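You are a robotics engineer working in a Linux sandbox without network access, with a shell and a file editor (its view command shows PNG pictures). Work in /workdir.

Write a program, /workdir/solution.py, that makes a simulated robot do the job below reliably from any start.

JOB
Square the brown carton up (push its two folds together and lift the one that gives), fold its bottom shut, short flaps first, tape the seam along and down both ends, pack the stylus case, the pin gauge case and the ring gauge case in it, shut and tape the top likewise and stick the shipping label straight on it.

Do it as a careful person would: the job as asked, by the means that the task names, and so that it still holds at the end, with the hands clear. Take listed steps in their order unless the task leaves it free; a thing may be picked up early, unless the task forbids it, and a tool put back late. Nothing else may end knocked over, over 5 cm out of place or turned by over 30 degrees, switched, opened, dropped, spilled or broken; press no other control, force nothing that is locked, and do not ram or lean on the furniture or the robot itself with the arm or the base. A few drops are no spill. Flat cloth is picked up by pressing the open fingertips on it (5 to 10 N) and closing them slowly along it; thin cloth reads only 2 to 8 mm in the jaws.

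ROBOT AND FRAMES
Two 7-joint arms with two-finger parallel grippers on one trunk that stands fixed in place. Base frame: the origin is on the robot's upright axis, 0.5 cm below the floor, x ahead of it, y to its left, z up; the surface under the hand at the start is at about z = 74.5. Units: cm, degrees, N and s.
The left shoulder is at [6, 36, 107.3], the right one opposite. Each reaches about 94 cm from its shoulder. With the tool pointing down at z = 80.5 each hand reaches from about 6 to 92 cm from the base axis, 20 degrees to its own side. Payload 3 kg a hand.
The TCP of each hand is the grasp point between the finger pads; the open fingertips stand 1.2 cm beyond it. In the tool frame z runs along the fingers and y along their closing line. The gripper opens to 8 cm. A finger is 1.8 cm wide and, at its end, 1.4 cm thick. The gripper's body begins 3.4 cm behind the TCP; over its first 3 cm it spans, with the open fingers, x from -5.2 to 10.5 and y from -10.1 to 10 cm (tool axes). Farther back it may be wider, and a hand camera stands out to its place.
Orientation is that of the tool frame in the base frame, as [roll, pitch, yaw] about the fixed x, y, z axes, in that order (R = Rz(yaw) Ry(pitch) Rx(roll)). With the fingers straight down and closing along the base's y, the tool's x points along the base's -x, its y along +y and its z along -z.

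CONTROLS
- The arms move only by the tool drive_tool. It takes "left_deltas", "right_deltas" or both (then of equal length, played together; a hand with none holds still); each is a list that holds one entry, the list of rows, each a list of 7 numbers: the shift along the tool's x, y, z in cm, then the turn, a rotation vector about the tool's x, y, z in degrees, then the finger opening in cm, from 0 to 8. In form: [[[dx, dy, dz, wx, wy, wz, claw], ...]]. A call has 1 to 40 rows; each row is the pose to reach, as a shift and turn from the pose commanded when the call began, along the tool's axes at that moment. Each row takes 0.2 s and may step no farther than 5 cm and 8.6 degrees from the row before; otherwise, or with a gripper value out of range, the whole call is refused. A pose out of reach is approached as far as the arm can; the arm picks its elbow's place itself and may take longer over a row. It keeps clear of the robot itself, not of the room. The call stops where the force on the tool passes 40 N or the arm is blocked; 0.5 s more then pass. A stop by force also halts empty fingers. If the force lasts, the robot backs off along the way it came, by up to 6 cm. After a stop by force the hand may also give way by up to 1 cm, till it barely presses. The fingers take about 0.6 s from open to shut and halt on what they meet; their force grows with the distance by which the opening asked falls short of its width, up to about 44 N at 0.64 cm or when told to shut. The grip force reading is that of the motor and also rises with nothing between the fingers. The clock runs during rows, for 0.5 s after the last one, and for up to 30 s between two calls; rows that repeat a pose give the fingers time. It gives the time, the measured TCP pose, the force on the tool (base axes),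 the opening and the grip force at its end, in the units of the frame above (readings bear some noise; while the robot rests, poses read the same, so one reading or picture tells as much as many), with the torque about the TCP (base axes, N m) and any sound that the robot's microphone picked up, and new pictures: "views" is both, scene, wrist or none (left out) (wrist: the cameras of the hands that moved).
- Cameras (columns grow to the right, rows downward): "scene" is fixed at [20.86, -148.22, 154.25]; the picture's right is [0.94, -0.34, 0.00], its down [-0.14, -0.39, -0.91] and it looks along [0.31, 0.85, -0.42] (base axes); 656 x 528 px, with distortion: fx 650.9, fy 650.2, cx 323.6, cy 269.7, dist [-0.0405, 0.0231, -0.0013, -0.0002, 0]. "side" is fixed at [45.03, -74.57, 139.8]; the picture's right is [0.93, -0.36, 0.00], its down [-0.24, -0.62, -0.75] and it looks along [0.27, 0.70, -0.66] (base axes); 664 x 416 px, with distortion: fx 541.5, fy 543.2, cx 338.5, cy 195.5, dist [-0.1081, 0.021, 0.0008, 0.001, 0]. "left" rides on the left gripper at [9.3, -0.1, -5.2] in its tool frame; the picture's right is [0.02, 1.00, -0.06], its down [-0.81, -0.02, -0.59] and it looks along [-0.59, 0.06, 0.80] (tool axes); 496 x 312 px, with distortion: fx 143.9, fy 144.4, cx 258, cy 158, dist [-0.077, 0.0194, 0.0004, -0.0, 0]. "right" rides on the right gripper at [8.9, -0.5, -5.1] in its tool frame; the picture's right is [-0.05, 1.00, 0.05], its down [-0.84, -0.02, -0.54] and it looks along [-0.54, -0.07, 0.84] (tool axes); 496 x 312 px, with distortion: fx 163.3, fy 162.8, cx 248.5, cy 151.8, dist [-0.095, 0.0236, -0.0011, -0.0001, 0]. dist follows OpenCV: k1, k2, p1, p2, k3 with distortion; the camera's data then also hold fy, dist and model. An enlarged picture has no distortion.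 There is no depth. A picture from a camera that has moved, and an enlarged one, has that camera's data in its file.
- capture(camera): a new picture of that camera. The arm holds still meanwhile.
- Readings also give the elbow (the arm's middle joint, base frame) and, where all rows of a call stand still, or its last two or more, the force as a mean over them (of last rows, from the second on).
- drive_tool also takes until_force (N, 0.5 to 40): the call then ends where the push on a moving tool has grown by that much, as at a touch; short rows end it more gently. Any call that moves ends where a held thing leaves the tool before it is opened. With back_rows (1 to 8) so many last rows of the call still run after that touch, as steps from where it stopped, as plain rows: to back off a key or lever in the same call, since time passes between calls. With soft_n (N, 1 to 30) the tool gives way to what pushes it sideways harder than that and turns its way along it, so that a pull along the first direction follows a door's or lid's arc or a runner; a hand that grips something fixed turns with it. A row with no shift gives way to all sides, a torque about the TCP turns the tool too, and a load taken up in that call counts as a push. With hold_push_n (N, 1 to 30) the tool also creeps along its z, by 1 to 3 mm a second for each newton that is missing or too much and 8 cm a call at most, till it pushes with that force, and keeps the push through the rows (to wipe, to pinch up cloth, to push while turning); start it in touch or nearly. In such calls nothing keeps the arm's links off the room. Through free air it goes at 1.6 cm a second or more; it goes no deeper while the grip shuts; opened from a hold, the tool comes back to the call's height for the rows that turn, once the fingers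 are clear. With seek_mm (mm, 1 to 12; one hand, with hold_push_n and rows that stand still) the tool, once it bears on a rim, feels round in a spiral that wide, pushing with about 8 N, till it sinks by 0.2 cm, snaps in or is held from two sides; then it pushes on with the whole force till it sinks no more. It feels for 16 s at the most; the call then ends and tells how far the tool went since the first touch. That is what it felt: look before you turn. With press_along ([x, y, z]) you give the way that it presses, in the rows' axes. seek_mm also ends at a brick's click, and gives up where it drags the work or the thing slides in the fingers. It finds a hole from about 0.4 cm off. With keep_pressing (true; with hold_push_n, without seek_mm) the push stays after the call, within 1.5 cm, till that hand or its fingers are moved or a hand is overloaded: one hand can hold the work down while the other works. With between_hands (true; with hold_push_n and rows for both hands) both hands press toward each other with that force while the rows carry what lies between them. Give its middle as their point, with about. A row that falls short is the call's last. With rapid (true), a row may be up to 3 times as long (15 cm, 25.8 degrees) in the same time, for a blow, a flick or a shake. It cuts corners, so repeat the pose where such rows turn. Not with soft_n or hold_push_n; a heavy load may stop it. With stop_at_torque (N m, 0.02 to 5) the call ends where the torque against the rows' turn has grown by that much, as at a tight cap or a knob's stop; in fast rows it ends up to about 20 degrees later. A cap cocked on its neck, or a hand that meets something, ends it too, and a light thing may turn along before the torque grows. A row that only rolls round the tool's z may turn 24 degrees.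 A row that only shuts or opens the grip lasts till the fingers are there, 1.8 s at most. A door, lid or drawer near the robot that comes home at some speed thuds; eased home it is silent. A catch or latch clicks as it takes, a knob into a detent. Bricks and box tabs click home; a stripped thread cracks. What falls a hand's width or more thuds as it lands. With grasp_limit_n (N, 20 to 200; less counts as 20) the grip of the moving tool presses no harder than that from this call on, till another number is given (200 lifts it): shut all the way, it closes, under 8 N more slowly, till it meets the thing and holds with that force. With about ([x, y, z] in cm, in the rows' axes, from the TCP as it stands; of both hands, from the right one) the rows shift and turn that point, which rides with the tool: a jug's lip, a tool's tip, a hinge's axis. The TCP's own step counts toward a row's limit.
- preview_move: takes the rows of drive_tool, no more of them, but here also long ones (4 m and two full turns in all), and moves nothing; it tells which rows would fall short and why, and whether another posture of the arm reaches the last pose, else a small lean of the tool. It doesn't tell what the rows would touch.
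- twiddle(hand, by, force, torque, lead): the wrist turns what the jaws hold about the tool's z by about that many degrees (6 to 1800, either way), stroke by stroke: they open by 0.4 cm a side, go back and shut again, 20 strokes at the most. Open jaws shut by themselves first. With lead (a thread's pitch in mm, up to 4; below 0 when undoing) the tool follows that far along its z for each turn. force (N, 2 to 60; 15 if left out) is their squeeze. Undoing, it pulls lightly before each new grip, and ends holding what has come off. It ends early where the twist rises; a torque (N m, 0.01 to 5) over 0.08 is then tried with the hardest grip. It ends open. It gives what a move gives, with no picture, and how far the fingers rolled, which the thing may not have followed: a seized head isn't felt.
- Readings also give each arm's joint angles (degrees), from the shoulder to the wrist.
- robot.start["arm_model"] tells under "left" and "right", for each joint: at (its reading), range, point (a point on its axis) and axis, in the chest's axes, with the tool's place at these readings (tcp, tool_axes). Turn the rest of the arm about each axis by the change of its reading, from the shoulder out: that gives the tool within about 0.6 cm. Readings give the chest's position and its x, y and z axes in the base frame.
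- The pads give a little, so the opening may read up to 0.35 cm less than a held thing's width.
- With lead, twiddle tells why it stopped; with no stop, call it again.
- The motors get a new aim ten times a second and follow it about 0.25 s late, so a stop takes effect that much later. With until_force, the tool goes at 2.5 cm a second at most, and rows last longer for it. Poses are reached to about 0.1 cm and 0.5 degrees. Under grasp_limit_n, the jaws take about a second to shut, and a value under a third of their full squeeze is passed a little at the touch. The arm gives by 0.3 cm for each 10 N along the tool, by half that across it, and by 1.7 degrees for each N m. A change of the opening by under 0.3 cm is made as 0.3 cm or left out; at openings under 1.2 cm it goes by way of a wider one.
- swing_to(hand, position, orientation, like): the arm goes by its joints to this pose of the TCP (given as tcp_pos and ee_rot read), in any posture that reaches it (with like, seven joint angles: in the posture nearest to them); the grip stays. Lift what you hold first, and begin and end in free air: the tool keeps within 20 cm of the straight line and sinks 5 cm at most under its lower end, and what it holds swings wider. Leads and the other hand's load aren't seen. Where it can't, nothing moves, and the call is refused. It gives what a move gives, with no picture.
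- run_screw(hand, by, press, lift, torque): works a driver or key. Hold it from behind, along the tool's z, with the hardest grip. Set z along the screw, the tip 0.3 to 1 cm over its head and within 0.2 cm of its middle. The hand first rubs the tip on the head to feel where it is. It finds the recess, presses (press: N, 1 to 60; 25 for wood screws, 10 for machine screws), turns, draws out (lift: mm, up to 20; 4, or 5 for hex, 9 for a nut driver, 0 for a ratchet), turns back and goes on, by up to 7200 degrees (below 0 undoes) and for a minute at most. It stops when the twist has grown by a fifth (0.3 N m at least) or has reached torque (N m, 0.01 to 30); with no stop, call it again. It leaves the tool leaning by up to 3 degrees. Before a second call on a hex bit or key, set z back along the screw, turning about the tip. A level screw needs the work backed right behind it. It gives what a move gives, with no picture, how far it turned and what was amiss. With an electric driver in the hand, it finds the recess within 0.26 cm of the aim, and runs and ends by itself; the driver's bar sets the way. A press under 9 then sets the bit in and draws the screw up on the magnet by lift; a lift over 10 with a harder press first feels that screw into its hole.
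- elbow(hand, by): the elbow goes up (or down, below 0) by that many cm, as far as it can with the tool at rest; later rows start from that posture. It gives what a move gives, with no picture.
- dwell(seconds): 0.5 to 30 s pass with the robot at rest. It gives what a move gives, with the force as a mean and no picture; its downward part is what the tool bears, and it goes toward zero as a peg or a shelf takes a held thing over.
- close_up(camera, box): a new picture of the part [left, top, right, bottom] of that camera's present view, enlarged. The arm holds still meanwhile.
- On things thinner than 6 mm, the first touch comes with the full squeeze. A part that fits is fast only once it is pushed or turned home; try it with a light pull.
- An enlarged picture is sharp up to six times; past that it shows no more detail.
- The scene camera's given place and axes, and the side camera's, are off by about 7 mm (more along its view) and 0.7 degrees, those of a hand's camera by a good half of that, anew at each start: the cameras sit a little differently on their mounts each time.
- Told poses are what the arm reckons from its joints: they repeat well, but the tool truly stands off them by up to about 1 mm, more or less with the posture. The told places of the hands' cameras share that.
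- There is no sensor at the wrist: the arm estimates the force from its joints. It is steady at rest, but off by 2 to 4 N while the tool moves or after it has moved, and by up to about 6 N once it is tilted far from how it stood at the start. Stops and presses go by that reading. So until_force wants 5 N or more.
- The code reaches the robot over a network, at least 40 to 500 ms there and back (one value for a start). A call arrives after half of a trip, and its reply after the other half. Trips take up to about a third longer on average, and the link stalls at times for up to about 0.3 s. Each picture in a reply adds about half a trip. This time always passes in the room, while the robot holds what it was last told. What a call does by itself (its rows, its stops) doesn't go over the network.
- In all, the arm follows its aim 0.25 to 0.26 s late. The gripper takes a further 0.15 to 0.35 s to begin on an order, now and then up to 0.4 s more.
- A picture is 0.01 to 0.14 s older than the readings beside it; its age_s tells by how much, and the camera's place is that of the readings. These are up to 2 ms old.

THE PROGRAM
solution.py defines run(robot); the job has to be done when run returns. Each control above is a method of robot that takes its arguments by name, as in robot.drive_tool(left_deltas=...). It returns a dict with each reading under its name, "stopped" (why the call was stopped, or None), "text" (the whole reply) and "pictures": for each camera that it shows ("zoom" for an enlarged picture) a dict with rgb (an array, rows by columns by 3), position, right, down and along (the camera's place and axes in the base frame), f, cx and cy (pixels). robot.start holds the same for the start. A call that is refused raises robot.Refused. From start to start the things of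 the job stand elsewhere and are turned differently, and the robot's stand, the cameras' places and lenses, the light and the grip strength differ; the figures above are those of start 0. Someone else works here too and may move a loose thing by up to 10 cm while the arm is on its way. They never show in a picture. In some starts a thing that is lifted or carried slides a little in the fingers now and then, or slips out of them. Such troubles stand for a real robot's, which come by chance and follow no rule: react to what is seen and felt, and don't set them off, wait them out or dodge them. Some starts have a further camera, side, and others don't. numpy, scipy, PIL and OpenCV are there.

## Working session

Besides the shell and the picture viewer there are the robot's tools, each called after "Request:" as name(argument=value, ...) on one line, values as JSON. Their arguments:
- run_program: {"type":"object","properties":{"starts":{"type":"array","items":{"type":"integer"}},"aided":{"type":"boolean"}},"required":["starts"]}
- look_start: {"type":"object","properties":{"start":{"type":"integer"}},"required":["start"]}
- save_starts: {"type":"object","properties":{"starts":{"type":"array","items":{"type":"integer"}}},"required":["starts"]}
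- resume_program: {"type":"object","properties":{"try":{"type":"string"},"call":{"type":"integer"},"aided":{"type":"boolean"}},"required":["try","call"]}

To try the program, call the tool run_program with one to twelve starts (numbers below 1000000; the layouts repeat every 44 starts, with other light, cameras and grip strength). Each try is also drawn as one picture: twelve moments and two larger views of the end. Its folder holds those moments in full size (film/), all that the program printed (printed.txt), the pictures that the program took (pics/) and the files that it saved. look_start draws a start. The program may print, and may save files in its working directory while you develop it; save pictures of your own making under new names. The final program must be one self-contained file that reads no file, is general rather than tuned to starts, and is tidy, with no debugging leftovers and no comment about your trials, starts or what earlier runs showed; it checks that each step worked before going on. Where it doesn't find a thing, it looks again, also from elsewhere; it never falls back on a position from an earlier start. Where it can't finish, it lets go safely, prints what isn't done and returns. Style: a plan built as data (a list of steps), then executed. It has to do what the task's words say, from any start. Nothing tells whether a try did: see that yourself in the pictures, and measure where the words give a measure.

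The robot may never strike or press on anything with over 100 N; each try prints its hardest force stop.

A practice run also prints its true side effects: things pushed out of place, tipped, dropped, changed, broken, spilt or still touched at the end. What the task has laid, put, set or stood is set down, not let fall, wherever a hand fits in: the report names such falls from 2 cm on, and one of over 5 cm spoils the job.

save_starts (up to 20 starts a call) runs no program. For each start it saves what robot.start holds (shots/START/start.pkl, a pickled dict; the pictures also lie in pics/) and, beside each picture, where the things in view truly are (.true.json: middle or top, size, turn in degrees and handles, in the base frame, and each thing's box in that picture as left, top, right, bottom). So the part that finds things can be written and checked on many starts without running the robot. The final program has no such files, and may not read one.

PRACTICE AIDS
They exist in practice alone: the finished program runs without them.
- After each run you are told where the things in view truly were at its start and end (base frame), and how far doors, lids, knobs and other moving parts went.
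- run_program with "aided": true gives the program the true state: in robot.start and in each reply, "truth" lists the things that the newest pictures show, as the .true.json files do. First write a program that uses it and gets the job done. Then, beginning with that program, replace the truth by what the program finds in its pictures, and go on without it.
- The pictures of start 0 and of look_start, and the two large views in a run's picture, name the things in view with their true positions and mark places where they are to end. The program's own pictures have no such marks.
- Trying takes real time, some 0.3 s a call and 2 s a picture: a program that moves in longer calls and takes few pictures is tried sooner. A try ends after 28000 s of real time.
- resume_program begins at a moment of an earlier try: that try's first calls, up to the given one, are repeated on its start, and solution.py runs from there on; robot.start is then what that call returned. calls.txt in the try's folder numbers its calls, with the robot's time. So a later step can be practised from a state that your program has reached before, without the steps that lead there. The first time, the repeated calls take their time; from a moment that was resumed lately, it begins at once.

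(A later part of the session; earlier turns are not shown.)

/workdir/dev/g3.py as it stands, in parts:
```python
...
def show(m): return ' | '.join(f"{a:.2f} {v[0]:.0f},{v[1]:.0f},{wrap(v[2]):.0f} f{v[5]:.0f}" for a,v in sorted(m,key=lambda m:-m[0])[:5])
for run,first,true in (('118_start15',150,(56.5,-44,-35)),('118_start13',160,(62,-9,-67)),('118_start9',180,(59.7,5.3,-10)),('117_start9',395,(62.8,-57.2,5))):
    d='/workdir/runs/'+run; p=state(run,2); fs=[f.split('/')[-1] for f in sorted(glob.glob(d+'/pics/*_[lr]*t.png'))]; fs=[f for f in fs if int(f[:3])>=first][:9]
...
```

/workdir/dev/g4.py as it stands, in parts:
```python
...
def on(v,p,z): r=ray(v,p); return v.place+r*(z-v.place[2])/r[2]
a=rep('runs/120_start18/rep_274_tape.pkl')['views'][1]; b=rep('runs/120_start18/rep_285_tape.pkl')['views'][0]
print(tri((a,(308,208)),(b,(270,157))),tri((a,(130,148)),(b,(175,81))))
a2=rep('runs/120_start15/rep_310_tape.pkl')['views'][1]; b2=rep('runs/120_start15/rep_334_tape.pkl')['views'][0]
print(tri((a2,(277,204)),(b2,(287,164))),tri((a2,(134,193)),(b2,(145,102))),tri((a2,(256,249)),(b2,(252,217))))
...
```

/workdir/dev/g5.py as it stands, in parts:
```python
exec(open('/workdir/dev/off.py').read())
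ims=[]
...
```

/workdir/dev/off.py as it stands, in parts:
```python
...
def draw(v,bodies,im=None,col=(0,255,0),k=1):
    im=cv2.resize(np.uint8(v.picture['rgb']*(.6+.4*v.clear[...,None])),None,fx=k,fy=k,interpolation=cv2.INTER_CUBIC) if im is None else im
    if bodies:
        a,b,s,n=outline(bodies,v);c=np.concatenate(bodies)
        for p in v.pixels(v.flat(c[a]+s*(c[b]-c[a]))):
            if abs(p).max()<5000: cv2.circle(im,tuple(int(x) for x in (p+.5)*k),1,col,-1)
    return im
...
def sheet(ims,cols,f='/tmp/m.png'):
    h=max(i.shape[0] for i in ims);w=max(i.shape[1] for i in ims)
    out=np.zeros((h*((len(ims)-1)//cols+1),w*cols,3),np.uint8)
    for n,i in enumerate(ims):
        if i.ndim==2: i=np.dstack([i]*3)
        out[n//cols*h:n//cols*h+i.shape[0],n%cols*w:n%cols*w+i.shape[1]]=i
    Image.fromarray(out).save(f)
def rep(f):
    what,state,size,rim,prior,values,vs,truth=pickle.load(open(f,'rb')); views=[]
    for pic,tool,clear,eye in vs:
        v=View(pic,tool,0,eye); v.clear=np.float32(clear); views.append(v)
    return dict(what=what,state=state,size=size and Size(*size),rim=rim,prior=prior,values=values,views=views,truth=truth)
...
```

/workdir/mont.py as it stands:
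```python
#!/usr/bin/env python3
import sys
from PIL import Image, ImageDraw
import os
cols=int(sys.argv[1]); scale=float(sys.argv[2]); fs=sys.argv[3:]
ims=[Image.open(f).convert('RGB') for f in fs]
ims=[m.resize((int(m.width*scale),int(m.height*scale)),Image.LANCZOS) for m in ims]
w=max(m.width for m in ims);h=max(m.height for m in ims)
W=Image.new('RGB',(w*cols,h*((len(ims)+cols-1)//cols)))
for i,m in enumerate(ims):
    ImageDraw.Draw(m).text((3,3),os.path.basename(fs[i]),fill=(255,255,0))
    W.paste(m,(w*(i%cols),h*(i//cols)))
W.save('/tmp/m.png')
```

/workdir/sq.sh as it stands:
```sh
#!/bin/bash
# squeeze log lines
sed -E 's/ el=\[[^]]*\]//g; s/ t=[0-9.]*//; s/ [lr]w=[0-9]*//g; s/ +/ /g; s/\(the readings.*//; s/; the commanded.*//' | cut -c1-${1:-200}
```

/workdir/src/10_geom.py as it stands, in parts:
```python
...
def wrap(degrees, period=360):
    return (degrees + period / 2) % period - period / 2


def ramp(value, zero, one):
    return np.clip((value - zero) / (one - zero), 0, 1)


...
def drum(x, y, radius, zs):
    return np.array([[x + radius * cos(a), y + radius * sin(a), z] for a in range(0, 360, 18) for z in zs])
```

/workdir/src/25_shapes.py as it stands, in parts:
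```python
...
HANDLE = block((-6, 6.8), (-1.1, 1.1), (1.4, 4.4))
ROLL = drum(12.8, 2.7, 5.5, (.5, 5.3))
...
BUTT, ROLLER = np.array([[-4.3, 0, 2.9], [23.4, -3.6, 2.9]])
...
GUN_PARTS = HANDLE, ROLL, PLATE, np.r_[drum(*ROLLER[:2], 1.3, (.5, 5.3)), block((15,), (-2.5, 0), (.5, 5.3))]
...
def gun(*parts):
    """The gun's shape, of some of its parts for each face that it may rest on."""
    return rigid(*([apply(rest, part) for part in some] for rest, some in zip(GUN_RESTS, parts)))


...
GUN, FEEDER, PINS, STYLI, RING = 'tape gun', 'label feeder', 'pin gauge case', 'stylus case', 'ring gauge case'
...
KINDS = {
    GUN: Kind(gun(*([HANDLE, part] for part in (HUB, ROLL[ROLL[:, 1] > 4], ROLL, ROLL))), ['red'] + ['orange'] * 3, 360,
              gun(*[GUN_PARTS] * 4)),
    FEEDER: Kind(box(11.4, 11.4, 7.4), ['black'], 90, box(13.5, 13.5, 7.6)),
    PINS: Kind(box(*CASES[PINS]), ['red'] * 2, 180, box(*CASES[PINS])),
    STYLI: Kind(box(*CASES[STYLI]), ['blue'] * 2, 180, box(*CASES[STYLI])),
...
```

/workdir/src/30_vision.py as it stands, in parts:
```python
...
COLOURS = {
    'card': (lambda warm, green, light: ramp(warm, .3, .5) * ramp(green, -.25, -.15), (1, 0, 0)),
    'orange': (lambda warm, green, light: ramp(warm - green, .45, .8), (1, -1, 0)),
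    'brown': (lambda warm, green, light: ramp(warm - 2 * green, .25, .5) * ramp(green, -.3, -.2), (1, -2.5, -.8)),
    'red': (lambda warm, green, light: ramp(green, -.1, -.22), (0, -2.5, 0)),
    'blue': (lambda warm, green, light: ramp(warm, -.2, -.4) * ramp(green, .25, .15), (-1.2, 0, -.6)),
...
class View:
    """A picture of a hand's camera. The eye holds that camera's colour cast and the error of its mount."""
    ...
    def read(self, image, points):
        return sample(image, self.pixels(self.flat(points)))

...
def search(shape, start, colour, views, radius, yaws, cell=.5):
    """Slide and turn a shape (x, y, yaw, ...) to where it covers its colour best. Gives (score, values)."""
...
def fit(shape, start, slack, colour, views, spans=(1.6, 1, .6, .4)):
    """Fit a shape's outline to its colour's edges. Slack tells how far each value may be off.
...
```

View /tmp/m.png

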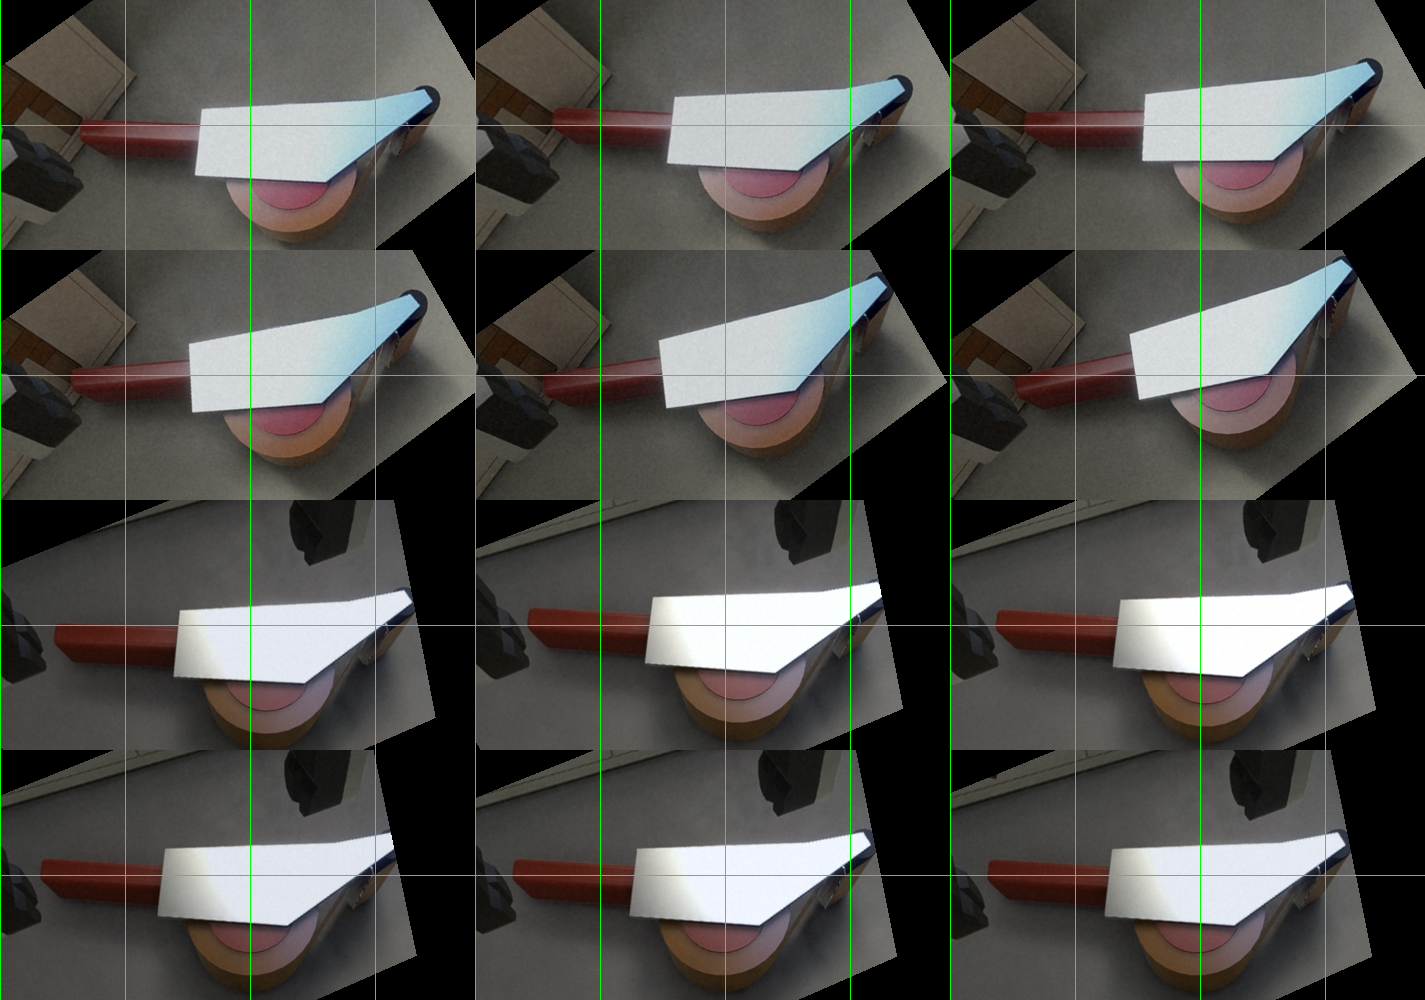

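```bash
cd /workdir && cat > dev/g6.py <<'E'
exec(open('/workdir/dev/off.py').read())
PL=np.array([[x,y,z] for x,y in ((5.3,-1.7),(23.2,-4.3),(23.7,-3.4),(15.8,3.6),(5.3,3.7)) for z in (0,.3)])
NOSE=drum(*ROLLER[:2],1.2,(.5,5.3))
full=gun(*[[HANDLE,ROLL,PL,GUN_PARTS[3]]]*4); full2=gun(*[[HANDLE,ROLL,PL,NOSE]]*4)
_c,_t=View.contrast,View.tint
def contrast(self,name):
    if name=='max': return np.maximum(self.warm-self.green-self.eye['cast']@[1,-1],self.light-np.median(self.light))
    if name=='sum': return np.maximum(self.warm-self.green-self.eye['cast']@[1,-1],0)*1.2+.6*self.light
    return _c(self,name)
def tint(self,name):
    if name in('max','sum','lin'): return np.maximum(_t(self,'orange'),ramp(self.light-np.median(self.light),.35,.6))
    return _t(self,name)
View.contrast,View.tint=contrast,tint; COLOURS['lin']=(None,(1,-1,.5))
S=[('120_start18',274),('120_start18',285),('120_start15',310),('120_start15',334),('118_start9',184)]
print([f[-16:] for f in glob.glob('runs/117_start9/rep_3[6-9]*tape*')],[f[-16:] for f in glob.glob('runs/118_start9/rep_1[7-9]*tape*')])
S+=[('117_start9',int(f[-12:-9])) for f in sorted(glob.glob('runs/117_start9/rep_3[6-9]*tape*'))[:3]]
ims=[]
for run,n in S:
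    r=rep(f'runs/{run}/rep_{n}_tape.pkl'); v=r['views'][-1]; val=np.r_[r['values'][:4],1,1]; out=[]
    for shape,col in ((KINDS[GUN].shape,'orange'),(full,'max'),(full2,'max'),(full,'sum'),(full2,'sum')):
        s,x=search(shape,val,col,[v],6,range(0,360,6)); p,x=fit(shape,x,[2,2,15,0,.05],col,[v],(1.2,.7,.5,.4,.3))
        out.append(f'{s:.2f}+{p:.2f} {x[0]:.1f},{x[1]:.1f},{wrap(x[2]):.0f},{x[4]:.2f}'); ims.append(draw(v,shape(x),k=.75))
    print(run,n,' | '.join(out))
sheet(ims,5)
E
python3 dev/g6.py
```

```text
['rep_394_tape.pkl', 'rep_361_tape.pkl', 'rep_393_tape.pkl', 'rep_362_tape.pkl', 'rep_365_tape.pkl', 'rep_390_tape.pkl', 'rep_364_tape.pkl', 'rep_391_tape.pkl'] ['rep_194_tape.pkl', 'rep_184_tape.pkl', 'rep_179_tape.pkl', 'rep_181_tape.pkl', 'rep_171_tape.pkl', 'rep_193_tape.pkl', 'rep_170_tape.pkl']
120_start18 274 0.50+0.50 85.1,-38.9,-129,0.99 | 0.51+0.69 85.3,-38.5,-136,0.96 | 0.47+0.67 85.3,-38.5,-136,0.96 | 0.43+0.67 85.3,-38.5,-136,0.96 | 0.43+0.68 85.3,-38.5,-136,0.96
120_start18 285 0.37+0.45 86.2,-38.1,-134,1.00 | 0.51+0.80 85.4,-38.8,-138,0.98 | 0.52+0.81 85.5,-38.7,-137,0.98 | 0.49+0.83 85.4,-38.8,-138,0.98 | 0.50+0.85 85.5,-38.7,-137,0.98
120_start15 310 0.59+0.60 82.4,-15.4,-92,0.99 | 0.61+0.81 82.5,-15.2,-98,0.97 | 0.63+0.80 82.5,-15.1,-98,0.97 | 0.57+0.79 82.5,-15.2,-98,0.97 | 0.59+0.80 82.5,-15.1,-98,0.97
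120_start15 334 0.38+0.49 84.4,-14.6,-97,0.99 | 0.43+0.86 84.2,-15.2,-101,0.98 | 0.44+0.89 84.2,-15.2,-101,0.98 | 0.42+0.85 84.2,-15.2,-101,0.98 | 0.41+0.88 84.2,-15.2,-101,0.98
118_start9 184 0.63+0.69 60.1,5.1,-11,1.01 | 0.32+0.72 60.1,5.1,-11,1.01 | 0.32+0.74 60.1,5.1,-11,1.01 | 0.32+0.81 60.1,5.1,-10,1.01 | 0.32+0.79 60.1,5.1,-10,1.01
117_start9 361 0.18+0.24 68.7,-55.0,28,1.00 | 0.36+0.60 62.7,-56.6,3,1.01 | 0.39+0.65 62.8,-56.7,3,1.00 | 0.29+0.61 62.7,-56.6,3,1.01 | 0.35+0.60 62.7,-56.7,3,1.00
117_start9 362 0.19+0.56 63.3,-56.8,2,0.99 | 0.38+0.60 62.7,-56.7,3,1.01 | 0.40+0.58 62.8,-56.6,3,1.00 | 0.30+0.60 62.8,-56.7,3,1.01 | 0.36+0.60 62.8,-56.6,3,1.00
117_start9 364 0.31+0.40 62.5,-57.3,7,0.98 | 0.51+0.47 63.7,-57.3,5,0.98 | 0.54+0.49 64.5,-57.2,5,0.97 | 0.49+0.44 63.7,-57.3,5,0.98 | 0.51+0.50 63.6,-57.3,5,0.99
```

View /tmp/m.png

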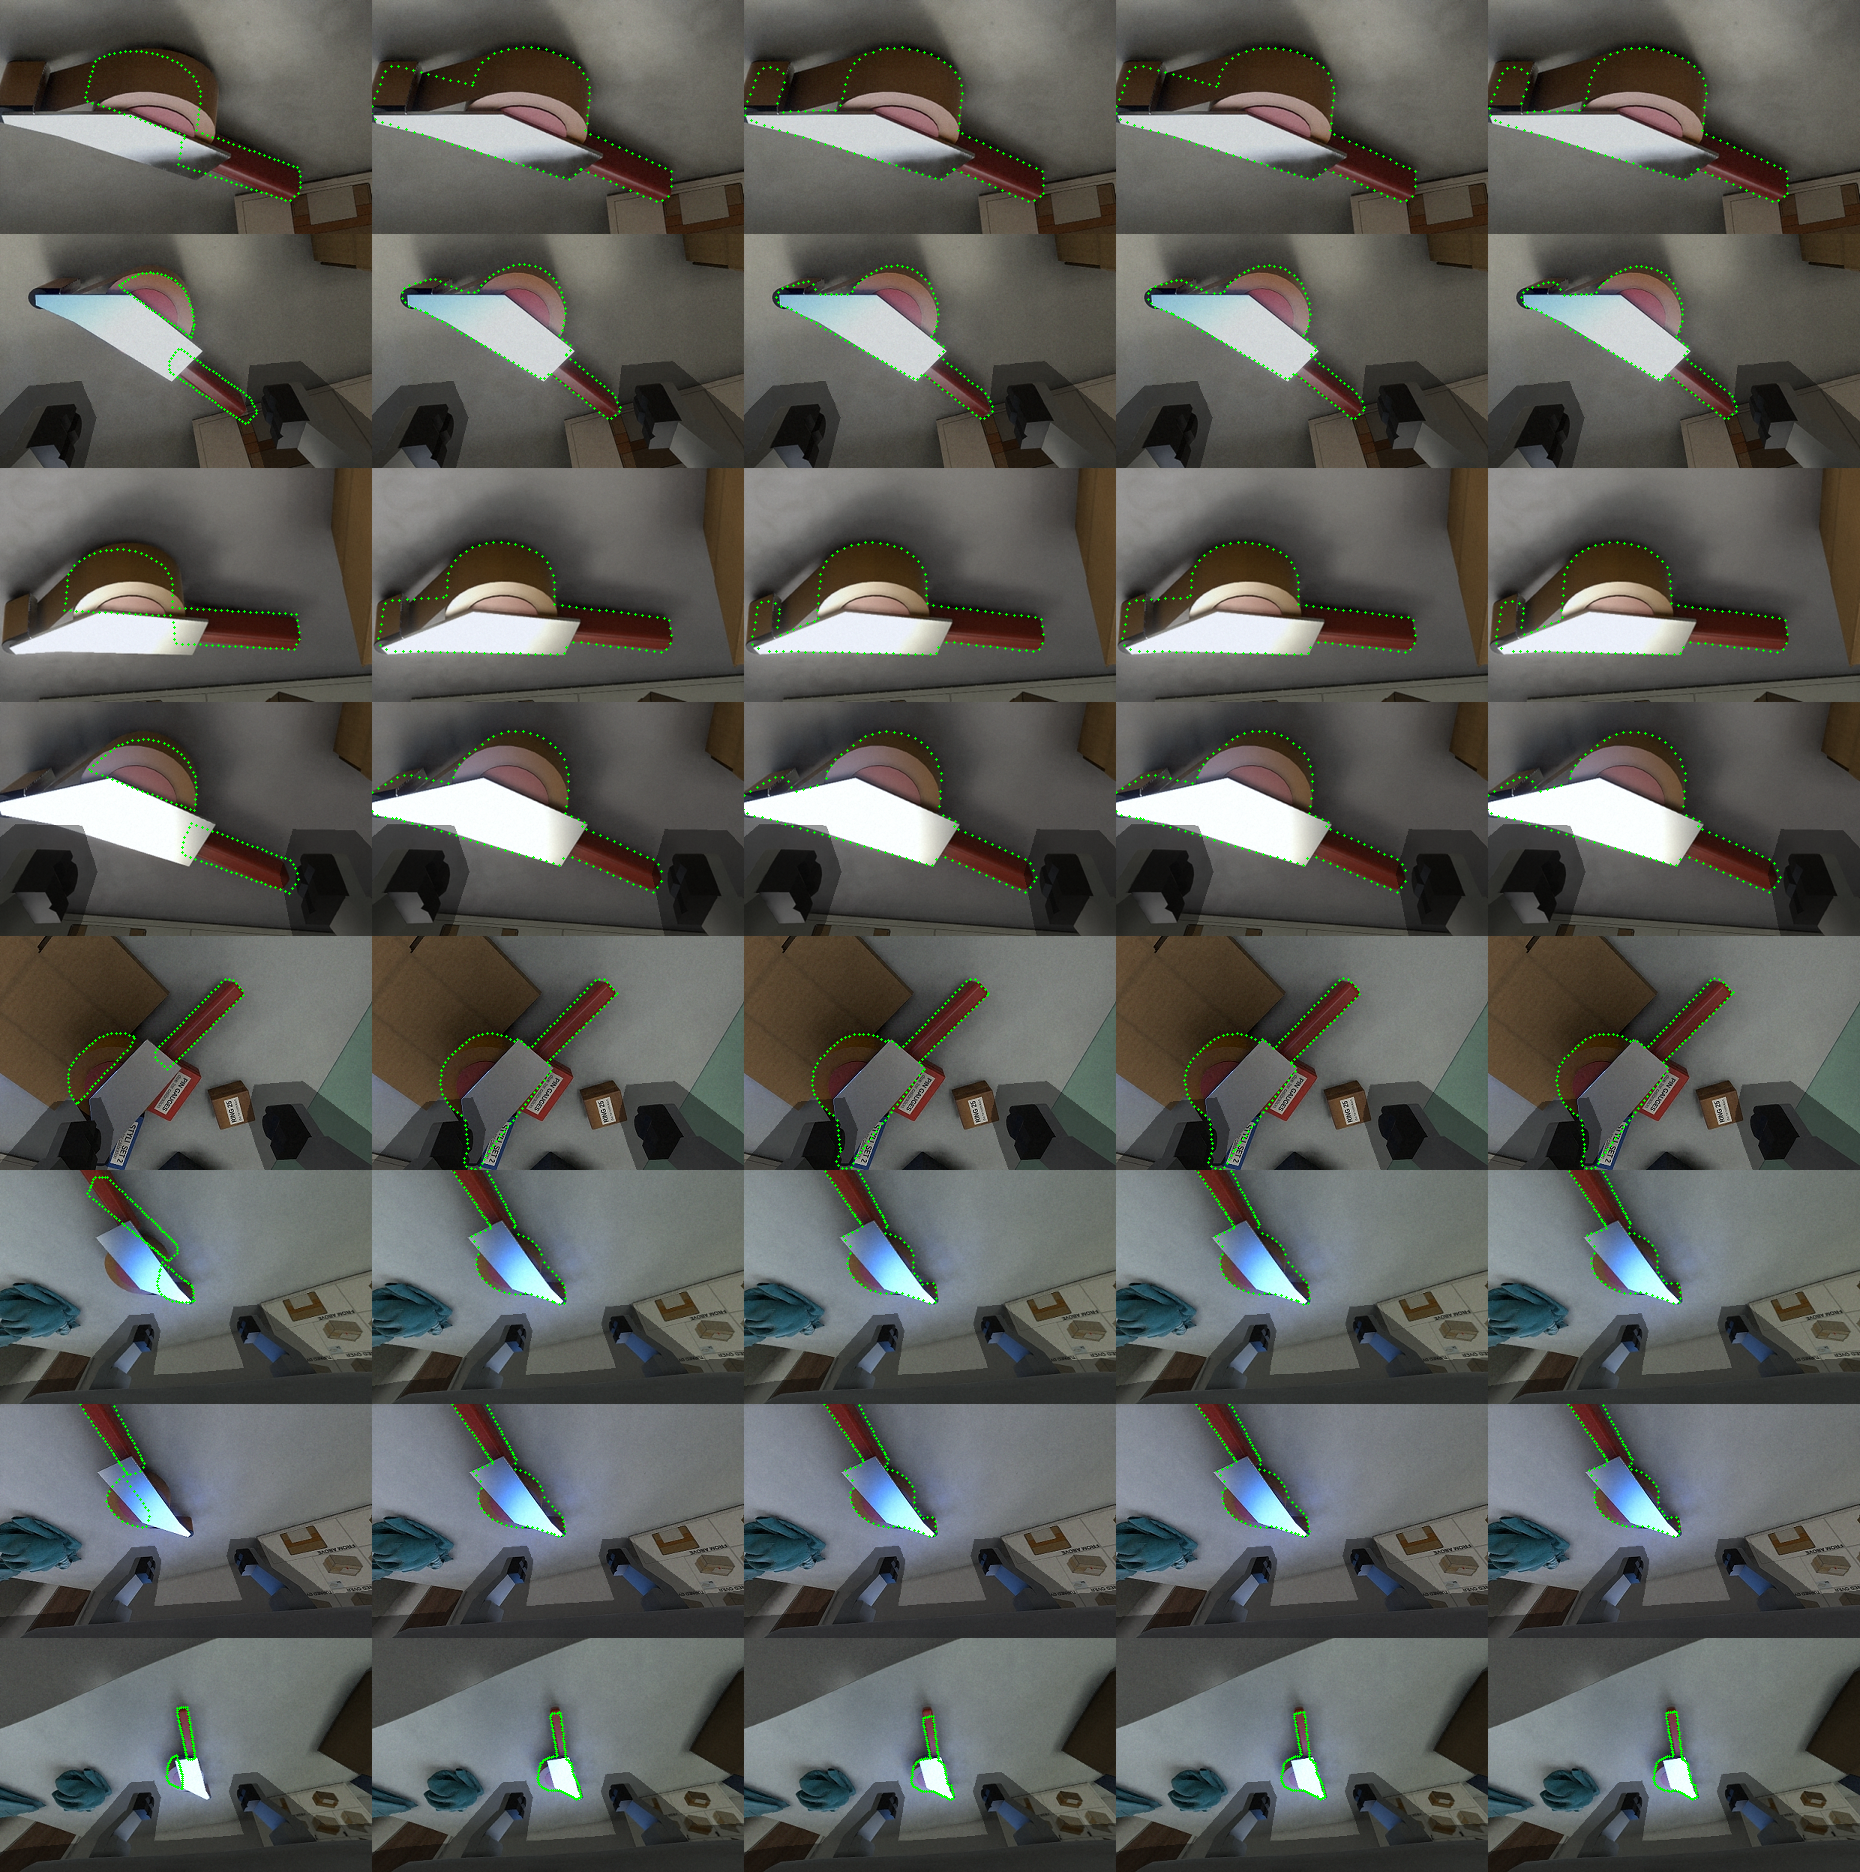

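```bash
cd /workdir/runs/120_start15 && grep -n "close_up" calls.txt | sed -n 1,200p | grep scene | head -5; sed -n '160,166p' calls.txt | cut -c1-150; ls pics | grep -v json | awk -F_ '$1>175 && $1<215' | tr '\n' ' '; sed -n '124,150p' log.txt | ../../sq.sh 130; grep "carton 0" log.txt | head -1
```

```text
160 246.8 s drive_tool
161 248.2 s drive_tool
162 249.8 s drive_tool
163 250.0 s close_up
164 251.7 s dwell
165 253.1 s drive_tool
166 254.8 s drive_tool
186_left.png 187_right.png 192_zoom.png 197_left.png 198_right.png 203_zoom.png 208_left.png 209_right.png 213_zoom.png == 3 square the carton up (call 129)
#130 l:[ 42.5 6 113.9] e=0.21 F=[-0 0 1] g=0.0 
 carton 0.92 60.52 -22.17 -133.32 73.79 31.37 22.00 12.68 
 spot 1.97 62.00 -18.00 -92.00 
#133 r:[ 60.4 -22.1 77.7] e=0.12 F=[-1 1 0] g=7.9 l:[ 42.6 20.2 113.8] e=0.21 F=[-1 -1 2] g=0.0 
#134 r:[ 60.4 -22.1 76.2] e=0.48 F=[-5 -1 14] g=7.9 
#135 r:[ 60.1 -18.2 76.2] e=0.45 F=[-2 -5 10] g=8.0 
#136 r:[ 62 -17.9 76.2] e=0.43 F=[-3 0 11] g=7.9 
#137 r:[ 61.9 -18 79.7] e=0.11 F=[ 1 -1 0] g=7.9 
#138 l:[ 44.1 10.2 113.9] e=0.20 F=[-1 -0 2] g=0.0 r:[ 43.8 -46 113.7] e=0.25 F=[ 1 -2 -0] g=0.0 
 carton 0.88 62.00 -18.83 -96.55 73.79 31.37 22.00 12.68 
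 spot 0.32 62.00 -18.83 -96.55 
#141 l:[64 -1.3 78.2] e=0.06 F=[-2 -0 1] g=4.0 r:[ 60.3 -32.1 79.5] e=0.21 F=[-1 0 -0] g=7.9 
#142 l:[64 -1.3 75.3] e=0.09 F=[-2 1 2] g=4.0 r:[ 60.3 -32.1 76.4] e=0.20 F=[-1 -0 -0] g=7.9 
#143 l:[63.9 -2.5 75.3] e=0.22 F=[-2 3 3] g=4.0 r:[ 60.5 -30.8 76.6] e=0.17 F=[-3 -4 3] g=8.0 
#144 l:[63.9 -2.5 75.3] e=0.35 F=[-1 6 2] g=4.0 r:[ 60.5 -30.8 76.6] e=0.27 F=[-2 -7 1] g=8.0 
#145 l:[63.9 -2.5 75.3] e=0.41 F=[-1 7 3] g=4.0 r:[ 60.5 -30.7 78.4] e=0.22 F=[-2 -5 -1] g=8.0 
#146 l:[64 -2.6 75.3] e=0.98 F=[-0 17 5] g=4.0 r:[ 60.6 -30.6 78.5] e=0.71 F=[ -2 -18 -0] g=8.0 
#147 l:[64 -2.2 75.3] e=0.47 F=[ 0 5 -0] g=4.0 r:[ 60.8 -28.8 85.1] e=0.32 F=[-0 -9 4] g=5.7 
#148 l:[63.9 -2.1 76.7] e=0.13 F=[-1 0 -0] g=4.0 r:[ 61.5 -23.2 88.1] e=0.18 F=[-2 -6 4] g=4.1 
#149 r:[ 61.5 -23.1 88.1] e=0.64 F=[-3 -7 13] g=4.1 
#150 r:[ 61.5 -23 88.1] e=0.74 F=[-4 -7 15] g=4.1 
#151 l:[64 -1.4 76.8] e=0.94 F=[0 0 1] g=4.0 r:[ 61.8 -21.9 88.2] e=1.91 F=[-1 -2 1] g=4.1 stopped in row 5 (right hand): the forc
#152 l:[64 -0.5 76.5] e=0.09 F=[0 1 1] g=4.0 r:[ 62 -20.2 88.5] e=0.80 F=[-4 -6 16] g=4.1 
#153 l:[65.3 10.5 91 ] e=0.18 F=[-1 -1 1] g=4.0 
#154 r:[ 62.8 -11.8 85 ] e=0.21 F=[-1 -0 6] g=4.0 
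#155 r:[ 61 -27.4 86.5] e=0.06 F=[-0 -1 -0] g=4.7 
   carton 0.97 60.55 -22.00 -133.40 73.79 31.37 22.00 12.68 
```

```bash
cd /workdir/runs/120_start15 && ../../mont.py 3 1 pics/192_zoom.png pics/203_zoom.png pics/213_zoom.png
```

```text
(no output)
```

View /tmp/m.png

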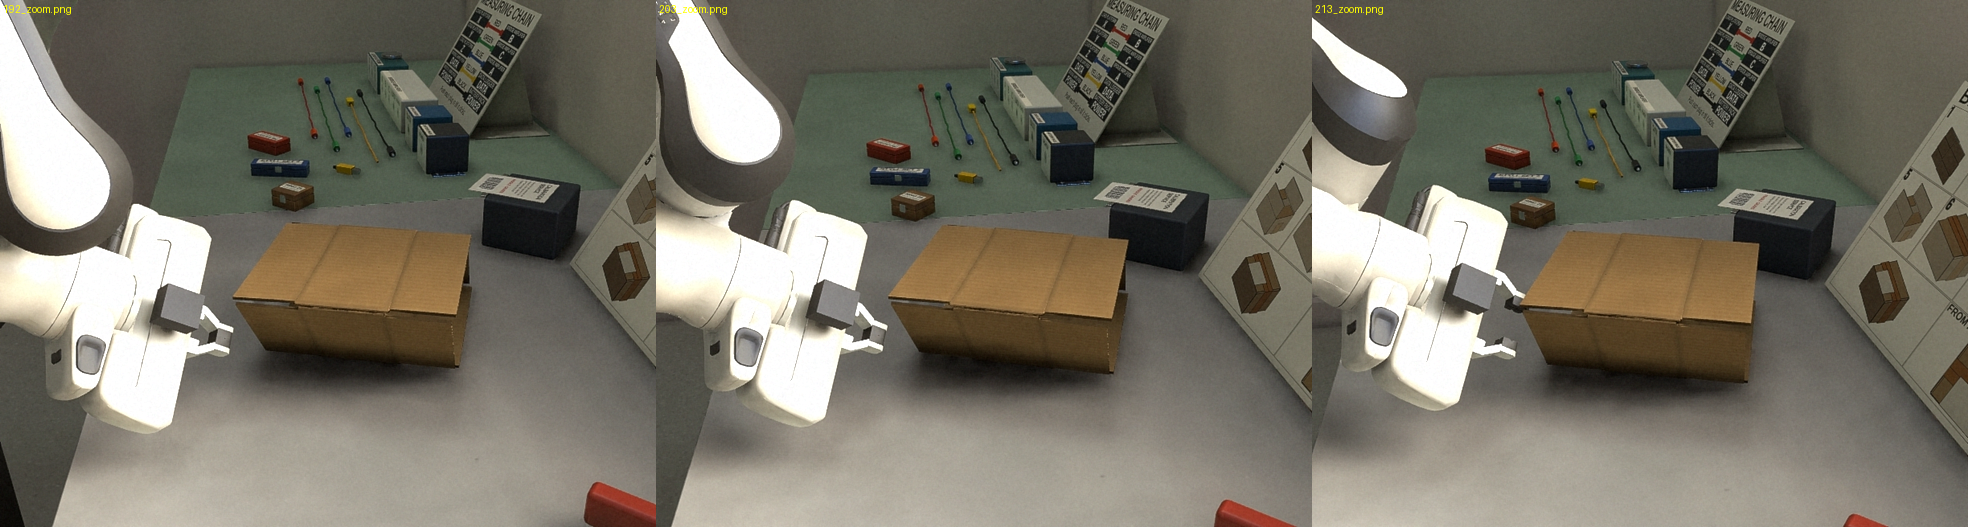

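```bash
cd /workdir && for d in runs/120_* runs/117_*; do echo -n "${d:5} W=$(grep -m1 'carton [01]' $d/log.txt | awk '{print $9}') "; grep -B1 -A4 -m1 '^== 4' $d/log.txt | sed -n '1p;5p' | ./sq.sh | sed 's/ carton//; s/ 0.00 0.00//; s/e=.*g=/g=/' | tr '\n' ' '; grep -A9 -m1 '^== 4' $d/log.txt | tail -1 | ./sq.sh 40; done; grep -A24 -m1 '^== 9' runs/120_start19/log.txt | ./sq.sh 230; grep -B8 -A14 -m1 '^!!' runs/120_start19/log.txt | ./sq.sh 330 | tail -18
```

```text
120_start13 W=15.00  0.62 62.15 -8.49 -91.29 73.43 56.86  #119 r:[ 49.9 -18.8 82.4] g=0.3 q=[-81 -43 115 150 163 46 -87]   carton 0.72 61.81 -8.55 -93.11 73.43 65
120_start14 W=15.52  0.63 57.62 -3.95 -78.50 74.59 65.78  #105 r:[ 48.4 -16.2 84.4] g=0.3 q=[ 36 11 -11 147 163 29 -136]   carton 0.59 57.73 -4.43 -79.64 74.59 67
120_start15 W=12.68  0.73 62.46 -16.11 -95.40 73.79 53.25  #162 r:[ 51.6 -26.4 81.4] g=0.0 q=[ 30 17 -20 150 159 44 -121]  == 4 stand it bottom up (call 169)
120_start16 W=15.08  0.64 59.56 -6.45 -85.77 74.44 66.43  #124 r:[ 49.1 -18.2 84.3] g=0.3   carton 0.65 59.48 -6.45 -86.79 74.44 65
120_start17 W=15.11  0.64 62.51 -13.87 -93.02 73.90 64.65  #1121 r:[ 50.6 -24.4 83.6] g=0.3  #1127 r:[ 44.3 -41.9 113.9] e=0.19 F=[ 2
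120_start18 W=14.82  0.58 61.95 -16.77 -96.88 74.69 54.63  #138 r:[ 48.9 -27.1 83.2] g=0.3 q=[ -14 11 21 154 162 38 -134]   carton 0.76 61.91 -16.69 -98.23 74.69 6
120_start19 W=14.77  0.64 55.58 0.35 -84.90 74.69 67.41  #123 r:[ 45.3 -10.8 84.4] g=0.3   carton 0.70 55.44 0.39 -87.84 74.69 65.
120_start20 W=15.41  0.54 63.33 -10.21 -109.40 74.21 64.53  #93 r:[ 48.5 -16.7 83.9] g=0.3   carton 0.78 64.06 -10.31 -110.28 74.21 
120_start22 W=12.88  0.62 60.00 -9.51 -91.76 73.51 71.04  #116 r:[ 49.5 -19.4 82.6] g=0.3 q=[-78 -44 115 146 164 31 -94]   carton 0.73 59.89 -9.46 -94.40 73.51 65
120_start24 W=15.03  0.62 62.15 -13.89 -91.38 73.01 65.44  #106 r:[ 50.6 -24.3 82.6] g=0.3  #112 r:[ 44.1 -41.9 113 ] e=0.08 F=[2 1 
117_start1 W=13.14  0.58 60.21 -4.07 -121.59 74.02 74.34  #81 r:[45.9 -7.6 83.5] g=0.3   carton 0.79 59.58 -3.89 -118.18 74.02 6
117_start10 W=14.24  0.72 56.43 -2.24 265.16 73.49 64.75  #142 r:[ 44.5 -11.5 82.7] g=0.3   carton 0.74 56.45 -2.22 263.56 73.49 65
117_start11 W=14.07  0.62 58.74 -6.07 261.54 74.04 65.06  #113 r:[ 46.5 -14.9 83.2] g=0.3   carton 0.73 58.82 -6.39 260.02 74.04 66
117_start12 W=14.05  0.71 60.25 -9.67 261.82 73.00 64.64  #104 r:[ 47.5 -19.6 82.2] g=0.3 q=[-58 -74 114 152 161 40 -49]   carton 0.78 59.69 -9.50 262.77 73.00 62
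117_start3 W=14.25  0.70 58.62 -4.80 248.13 74.25 56.80  #95 r:[ 44.1 -11.2 82.9] g=0.3  #101 swing right [ 0. -48. 1. 153. 11. 6
117_start4 W=14.04  0.53 61.88 -10.00 242.68 73.05 68.17  #127 r:[ 47.4 -15.2 82.4] g=0.3 q=[-82 -49 130 157 21 -32 83]   carton 0.69 62.18 -10.23 242.08 73.05 6
117_start5 W=14.58  0.64 58.25 0.43 -88.71 74.38 66.40  #118 r:[ 46.8 -10.5 83.8] g=0.3   carton 0.70 57.61 0.36 -86.58 74.38 63.
117_start6 W=12.94  0.57 62.16 -21.34 -92.83 74.53 56.65  #107 r:[ 51.3 -31.5 82.6] g=0.3   carton 0.64 61.98 -21.52 -94.74 74.53 6
117_start8 W=15.39  0.63 60.67 -8.63 -98.22 73.72 59.60  #107 r:[ 48.2 -17.1 83.1] g=0.3 q=[-59 -70 112 150 164 40 -50]   carton 0.74 60.68 -8.68 -99.78 73.72 65
117_start9 W=15.04  0.59 62.62 -11.00 -93.22 73.55 65.82  #102 r:[ 50.2 -22.2 83.2] g=0.3   carton 0.71 62.65 -11.08 -95.95 73.55 6
== 9 turn the carton over (call 222)
#223 l:[62.6 15.6 84.8] e=0.16 F=[-1 -0 -1] g=3.0 r:[ 46.7 -11.3 84.8] e=0.19 F=[2 1 4] g=3.0 q=[ 124 -70 -110 157 12 -32 -94] 
#224 l:[61 12.4 84.8] e=0.35 F=[ 3 5 -0] g=3.0 r:[48.4 -8.1 84.8] e=0.10 F=[ 1 -3 3] g=3.0 q=[ 133 -66 -113 153 7 -33 -84] 
#225 l:[61 12.4 84.9] e=0.55 F=[ 5 8 -1] g=3.0 r:[48.4 -8 84.8] e=0.16 F=[-0 -7 3] g=3.0 q=[ 133 -66 -113 152 7 -33 -84] 
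#226 l:[54.9 14 93.5] e=0.38 F=[ 0 7 -2] g=3.1 r:[55 -9.7 93.6] e=0.26 F=[ 6 -8 4] g=3.1 
#227 l:[54.7 14 85.2] e=0.39 F=[-1 8 1] g=3.1 r:[54.8 -9.8 85.3] e=0.26 F=[ 5 -6 4] g=3.1 q=[ 132 -55 -116 131 67 25 30] 
#228 l:[54.7 14 83.3] e=0.40 F=[-1 7 1] g=3.1 r:[54.8 -9.8 83.3] e=0.28 F=[ 3 -8 5] g=3.1 q=[ 133 -57 -118 130 67 24 28] 
#229 l:[55 17.7 83.3] e=0.14 F=[-1 -1 1] g=6.0 r:[ 54.4 -13.4 83.4] e=0.21 F=[5 2 3] g=6.0 q=[ 129 -54 -119 132 63 28 30] 
#230 l:[ 37.9 30.1 114.7] e=0.08 F=[ 0 -0 -0] g=0.0 r:[ 38 -26 114.7] e=0.02 F=[ 1 -2 2] g=0.0 
 carton 0.77 54.70 2.13 131.69 74.69 90.00 0.00 0.00 
== 10 spread the top flaps (call 232)
 spot 2.22 52.00 -4.00 150.00 
#233 l:[49.2 -2.9 94.7] e=0.17 F=[-1 0 1] g=4.0 r:[ 38 -42 114.6] e=0.08 F=[ 0 -0 0] g=0.0 
#234 l:[49.2 -2.8 90.8] e=0.19 F=[-2 1 2] g=4.0 
#235 l:[49.2 -2.8 90.7] e=0.18 F=[-2 1 2] g=0.3 
#236 l:[ 48.4 -10.5 90.8] e=0.22 F=[-1 0 1] g=0.3 
#237 l:[ 48.4 -10.5 90.8] e=0.22 F=[-2 1 1] g=4.0 
#238 l:[ 48.4 -10.5 95.7] e=0.15 F=[-2 0 -1] g=4.0 
#239 l:[ 38 24 114.7] e=0.04 F=[-1 1 -0] g=0.0 r:[ 38 -32 114.6] e=0.06 F=[-1 0 -1] g=0.0 
 carton 0.78 51.86 -4.04 149.61 74.69 90.00 0.00 0.00 
 spot 0.62 51.86 -4.04 149.61 
#242 l:[46 -0.5 90.9] e=0.16 F=[-0 1 0] g=5.0 r:[57.8 -7.4 90.9] e=0.18 F=[-0 -1 1] g=5.0 q=[ 143 -61 -105 106 -44 71 -96] 
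#243 r:[57.9 -7.4 96.2] e=0.15 F=[-0 -0 -1] g=5.0 q=[ 142 -58 -100 104 -40 75 -96] 
#244 swing right [-40. 60. 86. 102. -42. 82. -94.]
#245 r:[58.2 -7.5 92.4] e=1.52 F=[-1 -8 35] g=5.0 
#245 r:[58.2 -7.5 92.4] e=1.52 F=[-1 -8 35] g=5.0 
#246 l:[40.2 2.8 88.2] e=7.82 F=[-0 0 4] g=5.0 r:[ 64.1 -11.1 87.2] e=6.79 F=[-1 -0 1] g=5.0 stopped in row 12 (left hand): the force on the tool passed its limit at 46 N 
#247 l:[40.3 2.9 88.4] e=7.93 F=[0 1 6] g=5.0 r:[ 64.1 -11.2 87.2] e=6.75 F=[ 0 -1 -0] g=5.0 stopped in row 4 (left hand): the force on the tool passed its limit at 47 N 
!! Jolt('stopped in row 4 (left hand): the force on the tool passed its limit at 47 N 
#251 l:[40.2 3 88.4] e=0.10 F=[-0 0 5] g=5.0 r:[ 64.1 -11.2 87.2] e=0.02 F=[ 0 -2 -1] g=5.0 
#252 l:[39.2 3.5 93.1] e=0.22 F=[-0 2 -0] g=5.0 r:[ 65 -11.7 92.1] e=0.13 F=[-1 -2 -1] g=5.0 
#253 l:[ 38.1 24.3 114.4] e=0.44 F=[-1 0 -1] g=0.0 r:[ 38 -32 114.7] e=0.06 F=[ 1 1 -0] g=0.0 q=[-132 66 147 154 -30 72 -1] 
#254 r:[ 38 -32 114.7] e=0.06 F=[1 0 0] g=0.0 q=[-132 66 147 154 -30 72 -1] 
#255 swing right [ 1. -53. 1. 150. 10. 70. -35.]
#256 r:[ 38.1 -32 114.7] e=0.07 F=[0 0 2] g=0.0 
 carton 0.49 48.33 -0.11 160.78 74.69 91.42 0.00 0.00 
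#259 l:[ 38 24 114.7] e=0.01 F=[-1 0 -1] g=0.0 
#260 l:[ 35 28 121.7] e=0.06 F=[-0 -0 -1] g=0.0 r:[ 35.1 -36.2 121.7] e=0.13 F=[0 1 0] g=0.0 
 carton 0.45 48.88 -0.36 160.57 74.69 86.31 0.00 0.00 
#264 l:[ 35 28 121.7] e=0.05 F=[ 0 -0 0] g=3.0 r:[ 35.1 -36.1 121.7] e=0.09 F=[-0 -0 1] g=3.0 
#265 l:[ 34.3 28.5 126.6] e=0.08 F=[-0 1 -1] g=3.0 r:[ 34.3 -36.5 126.6] e=0.03 F=[ 2 -1 -1] g=3.0 
#266 l:[ 38 24 114.7] e=0.03 F=[-1 -0 -0] g=0.0 r:[ 38.1 -32 114.7] e=0.09 F=[-0 1 1] g=0.0 
 carton 0.46 48.46 -0.13 159.69 74.69 90.28 0.00 0.00 
```

```bash
cd /workdir; grep -h -B1 "swing" runs/120_*/log.txt | grep -v "swing\|^--" | grep -v "11[2-5]\.*[0-9 ]*\]" | ./sq.sh 120 | head -30; grep -h "held thing left" -A1 runs/1[012]*/log.txt | grep '^!!' | sed 's/.*row \([0-9]*\).*\[/\1 /; s/:[0-9]*//g' | sort | uniq -c | cut -c1-100
```

```text
#201 r:[ 72.5 -27.2 101.8] e=0.07 F=[ 0 0 -0] g=6.3 q=[-147 -48 122 92 97 109 52] 
#1264 r:[ 38 -28 119] e=0.03 F=[ 1 2 -0] g=0.0 q=[ 128 56 -139 131 30 103 -22] 
#415 r:[ 74.9 -42.1 97.9] e=0.15 F=[2 0 3] g=8.0 q=[-157 -58 126 58 38 100 -20] 
#538 r:[ 87.2 -32.9 86.1] e=4.96 F=[ 1 -2 2] g=6.0 right hand out of reach, approached as far as the arm can: row 19 (ro
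#572 r:[ 86.7 -31.8 87.6] e=6.58 F=[ 1 -1 2] g=6.0 right hand out of reach, approached as far as the arm can: row 19 (ro
#583 r:[ 75.2 -39.9 97.9] e=0.08 F=[2 0 2] g=8.0 q=[-155 -58 125 58 38 100 -20] 
#588 r:[ 86.5 -31.4 87.5] e=6.61 F=[1 0 2] g=6.0 right hand out of reach, approached as far as the arm can: row 19 (row 
#243 r:[57.9 -7.4 96.2] e=0.15 F=[-0 -0 -1] g=5.0 q=[ 142 -58 -100 104 -40 75 -96] 
#214 r:[ 63.6 -11.4 96.9] e=0.14 F=[-2 -2 -1] g=5.0 q=[ 141 -58 -103 97 -38 76 -93] 
#382 r:[ 59.5 -17.5 97.4] e=0.18 F=[-2 2 -2] g=8.0 
#227 r:[ 61.4 -13.4 94.7] e=0.15 F=[0 0 1] g=5.0 q=[ 144 -40 -118 107 -19 63 -105] 
      1 12 'return_gun', 'set_down', 'reach', 'travel']
      1 12 'tape_seam', 'raise_gun', 'travel', 'move']
      1 13 'fn', 'move', 'follow', 'drive']
      2 13 'return_gun', 'set_down', 'reach', 'travel']
      1 15 'clear_bench', 'set_aside', 'set_down', 'reach']
      1 15 'tape_seam', 'raise_gun', 'travel', 'move']
      1 15 'tape_seam', 'travel', 'move', 'follow']
      1 22 'tape_seam', 'raise_gun', 'travel', 'move']
      1 25 'return_gun', 'take', 'free_up', 'right_gun']
      1 25 'tape_seam', 'raise_gun', 'travel', 'move']
      1 3 'turn_over', 'move', 'follow', 'drive']
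      2 4 'clear_bench', 'set_aside', 'take', 'move']
      1 4 'pack', 'reach', 'travel', 'move']
      1 4 'square_up', 'settle', 'set_aside', 'take']
      1 5 'pack', 'reach', 'travel', 'move']
      1 6 'tape_seam', 'raise_gun', 'shift', 'move']
      1 7 'clear_bench', 'set_aside', 'set_down', 'reach']
      1 7 'turn_over', 'move', 'follow', 'drive']
      1 9 'fold_longs', 'settle', 'set_aside', 'set_down']
```

```bash
cd /workdir && for s in 13 14 16 22 24; do echo "# $s"; awk '/^== 12/,/^== 14/' runs/120_start$s/log.txt | grep -A40 berth | grep "found\|berth" | awk '{printf "%s ", ($1=="berth") ? "\n  berth " $2 " :" : $1 " " $(NF-6) " f" int($NF) " |"}'; echo; done
```

```text
# 13

  berth -0.24 : ring 1.14 f0 | ring 1.84 f0 | 
  berth -0.23 : stylus 1.24 f0 | pin 1.53 f0 | ring 0.88 f0 | 
# 14

  berth -0.13 : ring 1.41 f0 | ring 1.84 f0 | 
  berth -0.09 : stylus 1.21 f0 | pin 1.46 f0 | ring 1.28 f0 | 
# 16

  berth 0.30 : ring 1.21 f1 | ring 1.85 f0 | 
  berth -0.32 : stylus 1.15 f0 | pin 1.61 f0 | ring 1.18 f1 | 
# 22

  berth 0.00 : ring 1.01 f0 | ring 1.82 f0 | 
  berth 0.36 : stylus 0.82 f1 | pin 1.54 f0 | ring 0.96 f1 | 
# 24

  berth 0.15 : ring 1.05 f0 | ring 1.75 f0 | 
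  berth -0.17 : stylus 1.22 f0 | pin 1.61 f0 | ring 1.04 f0 | 
```

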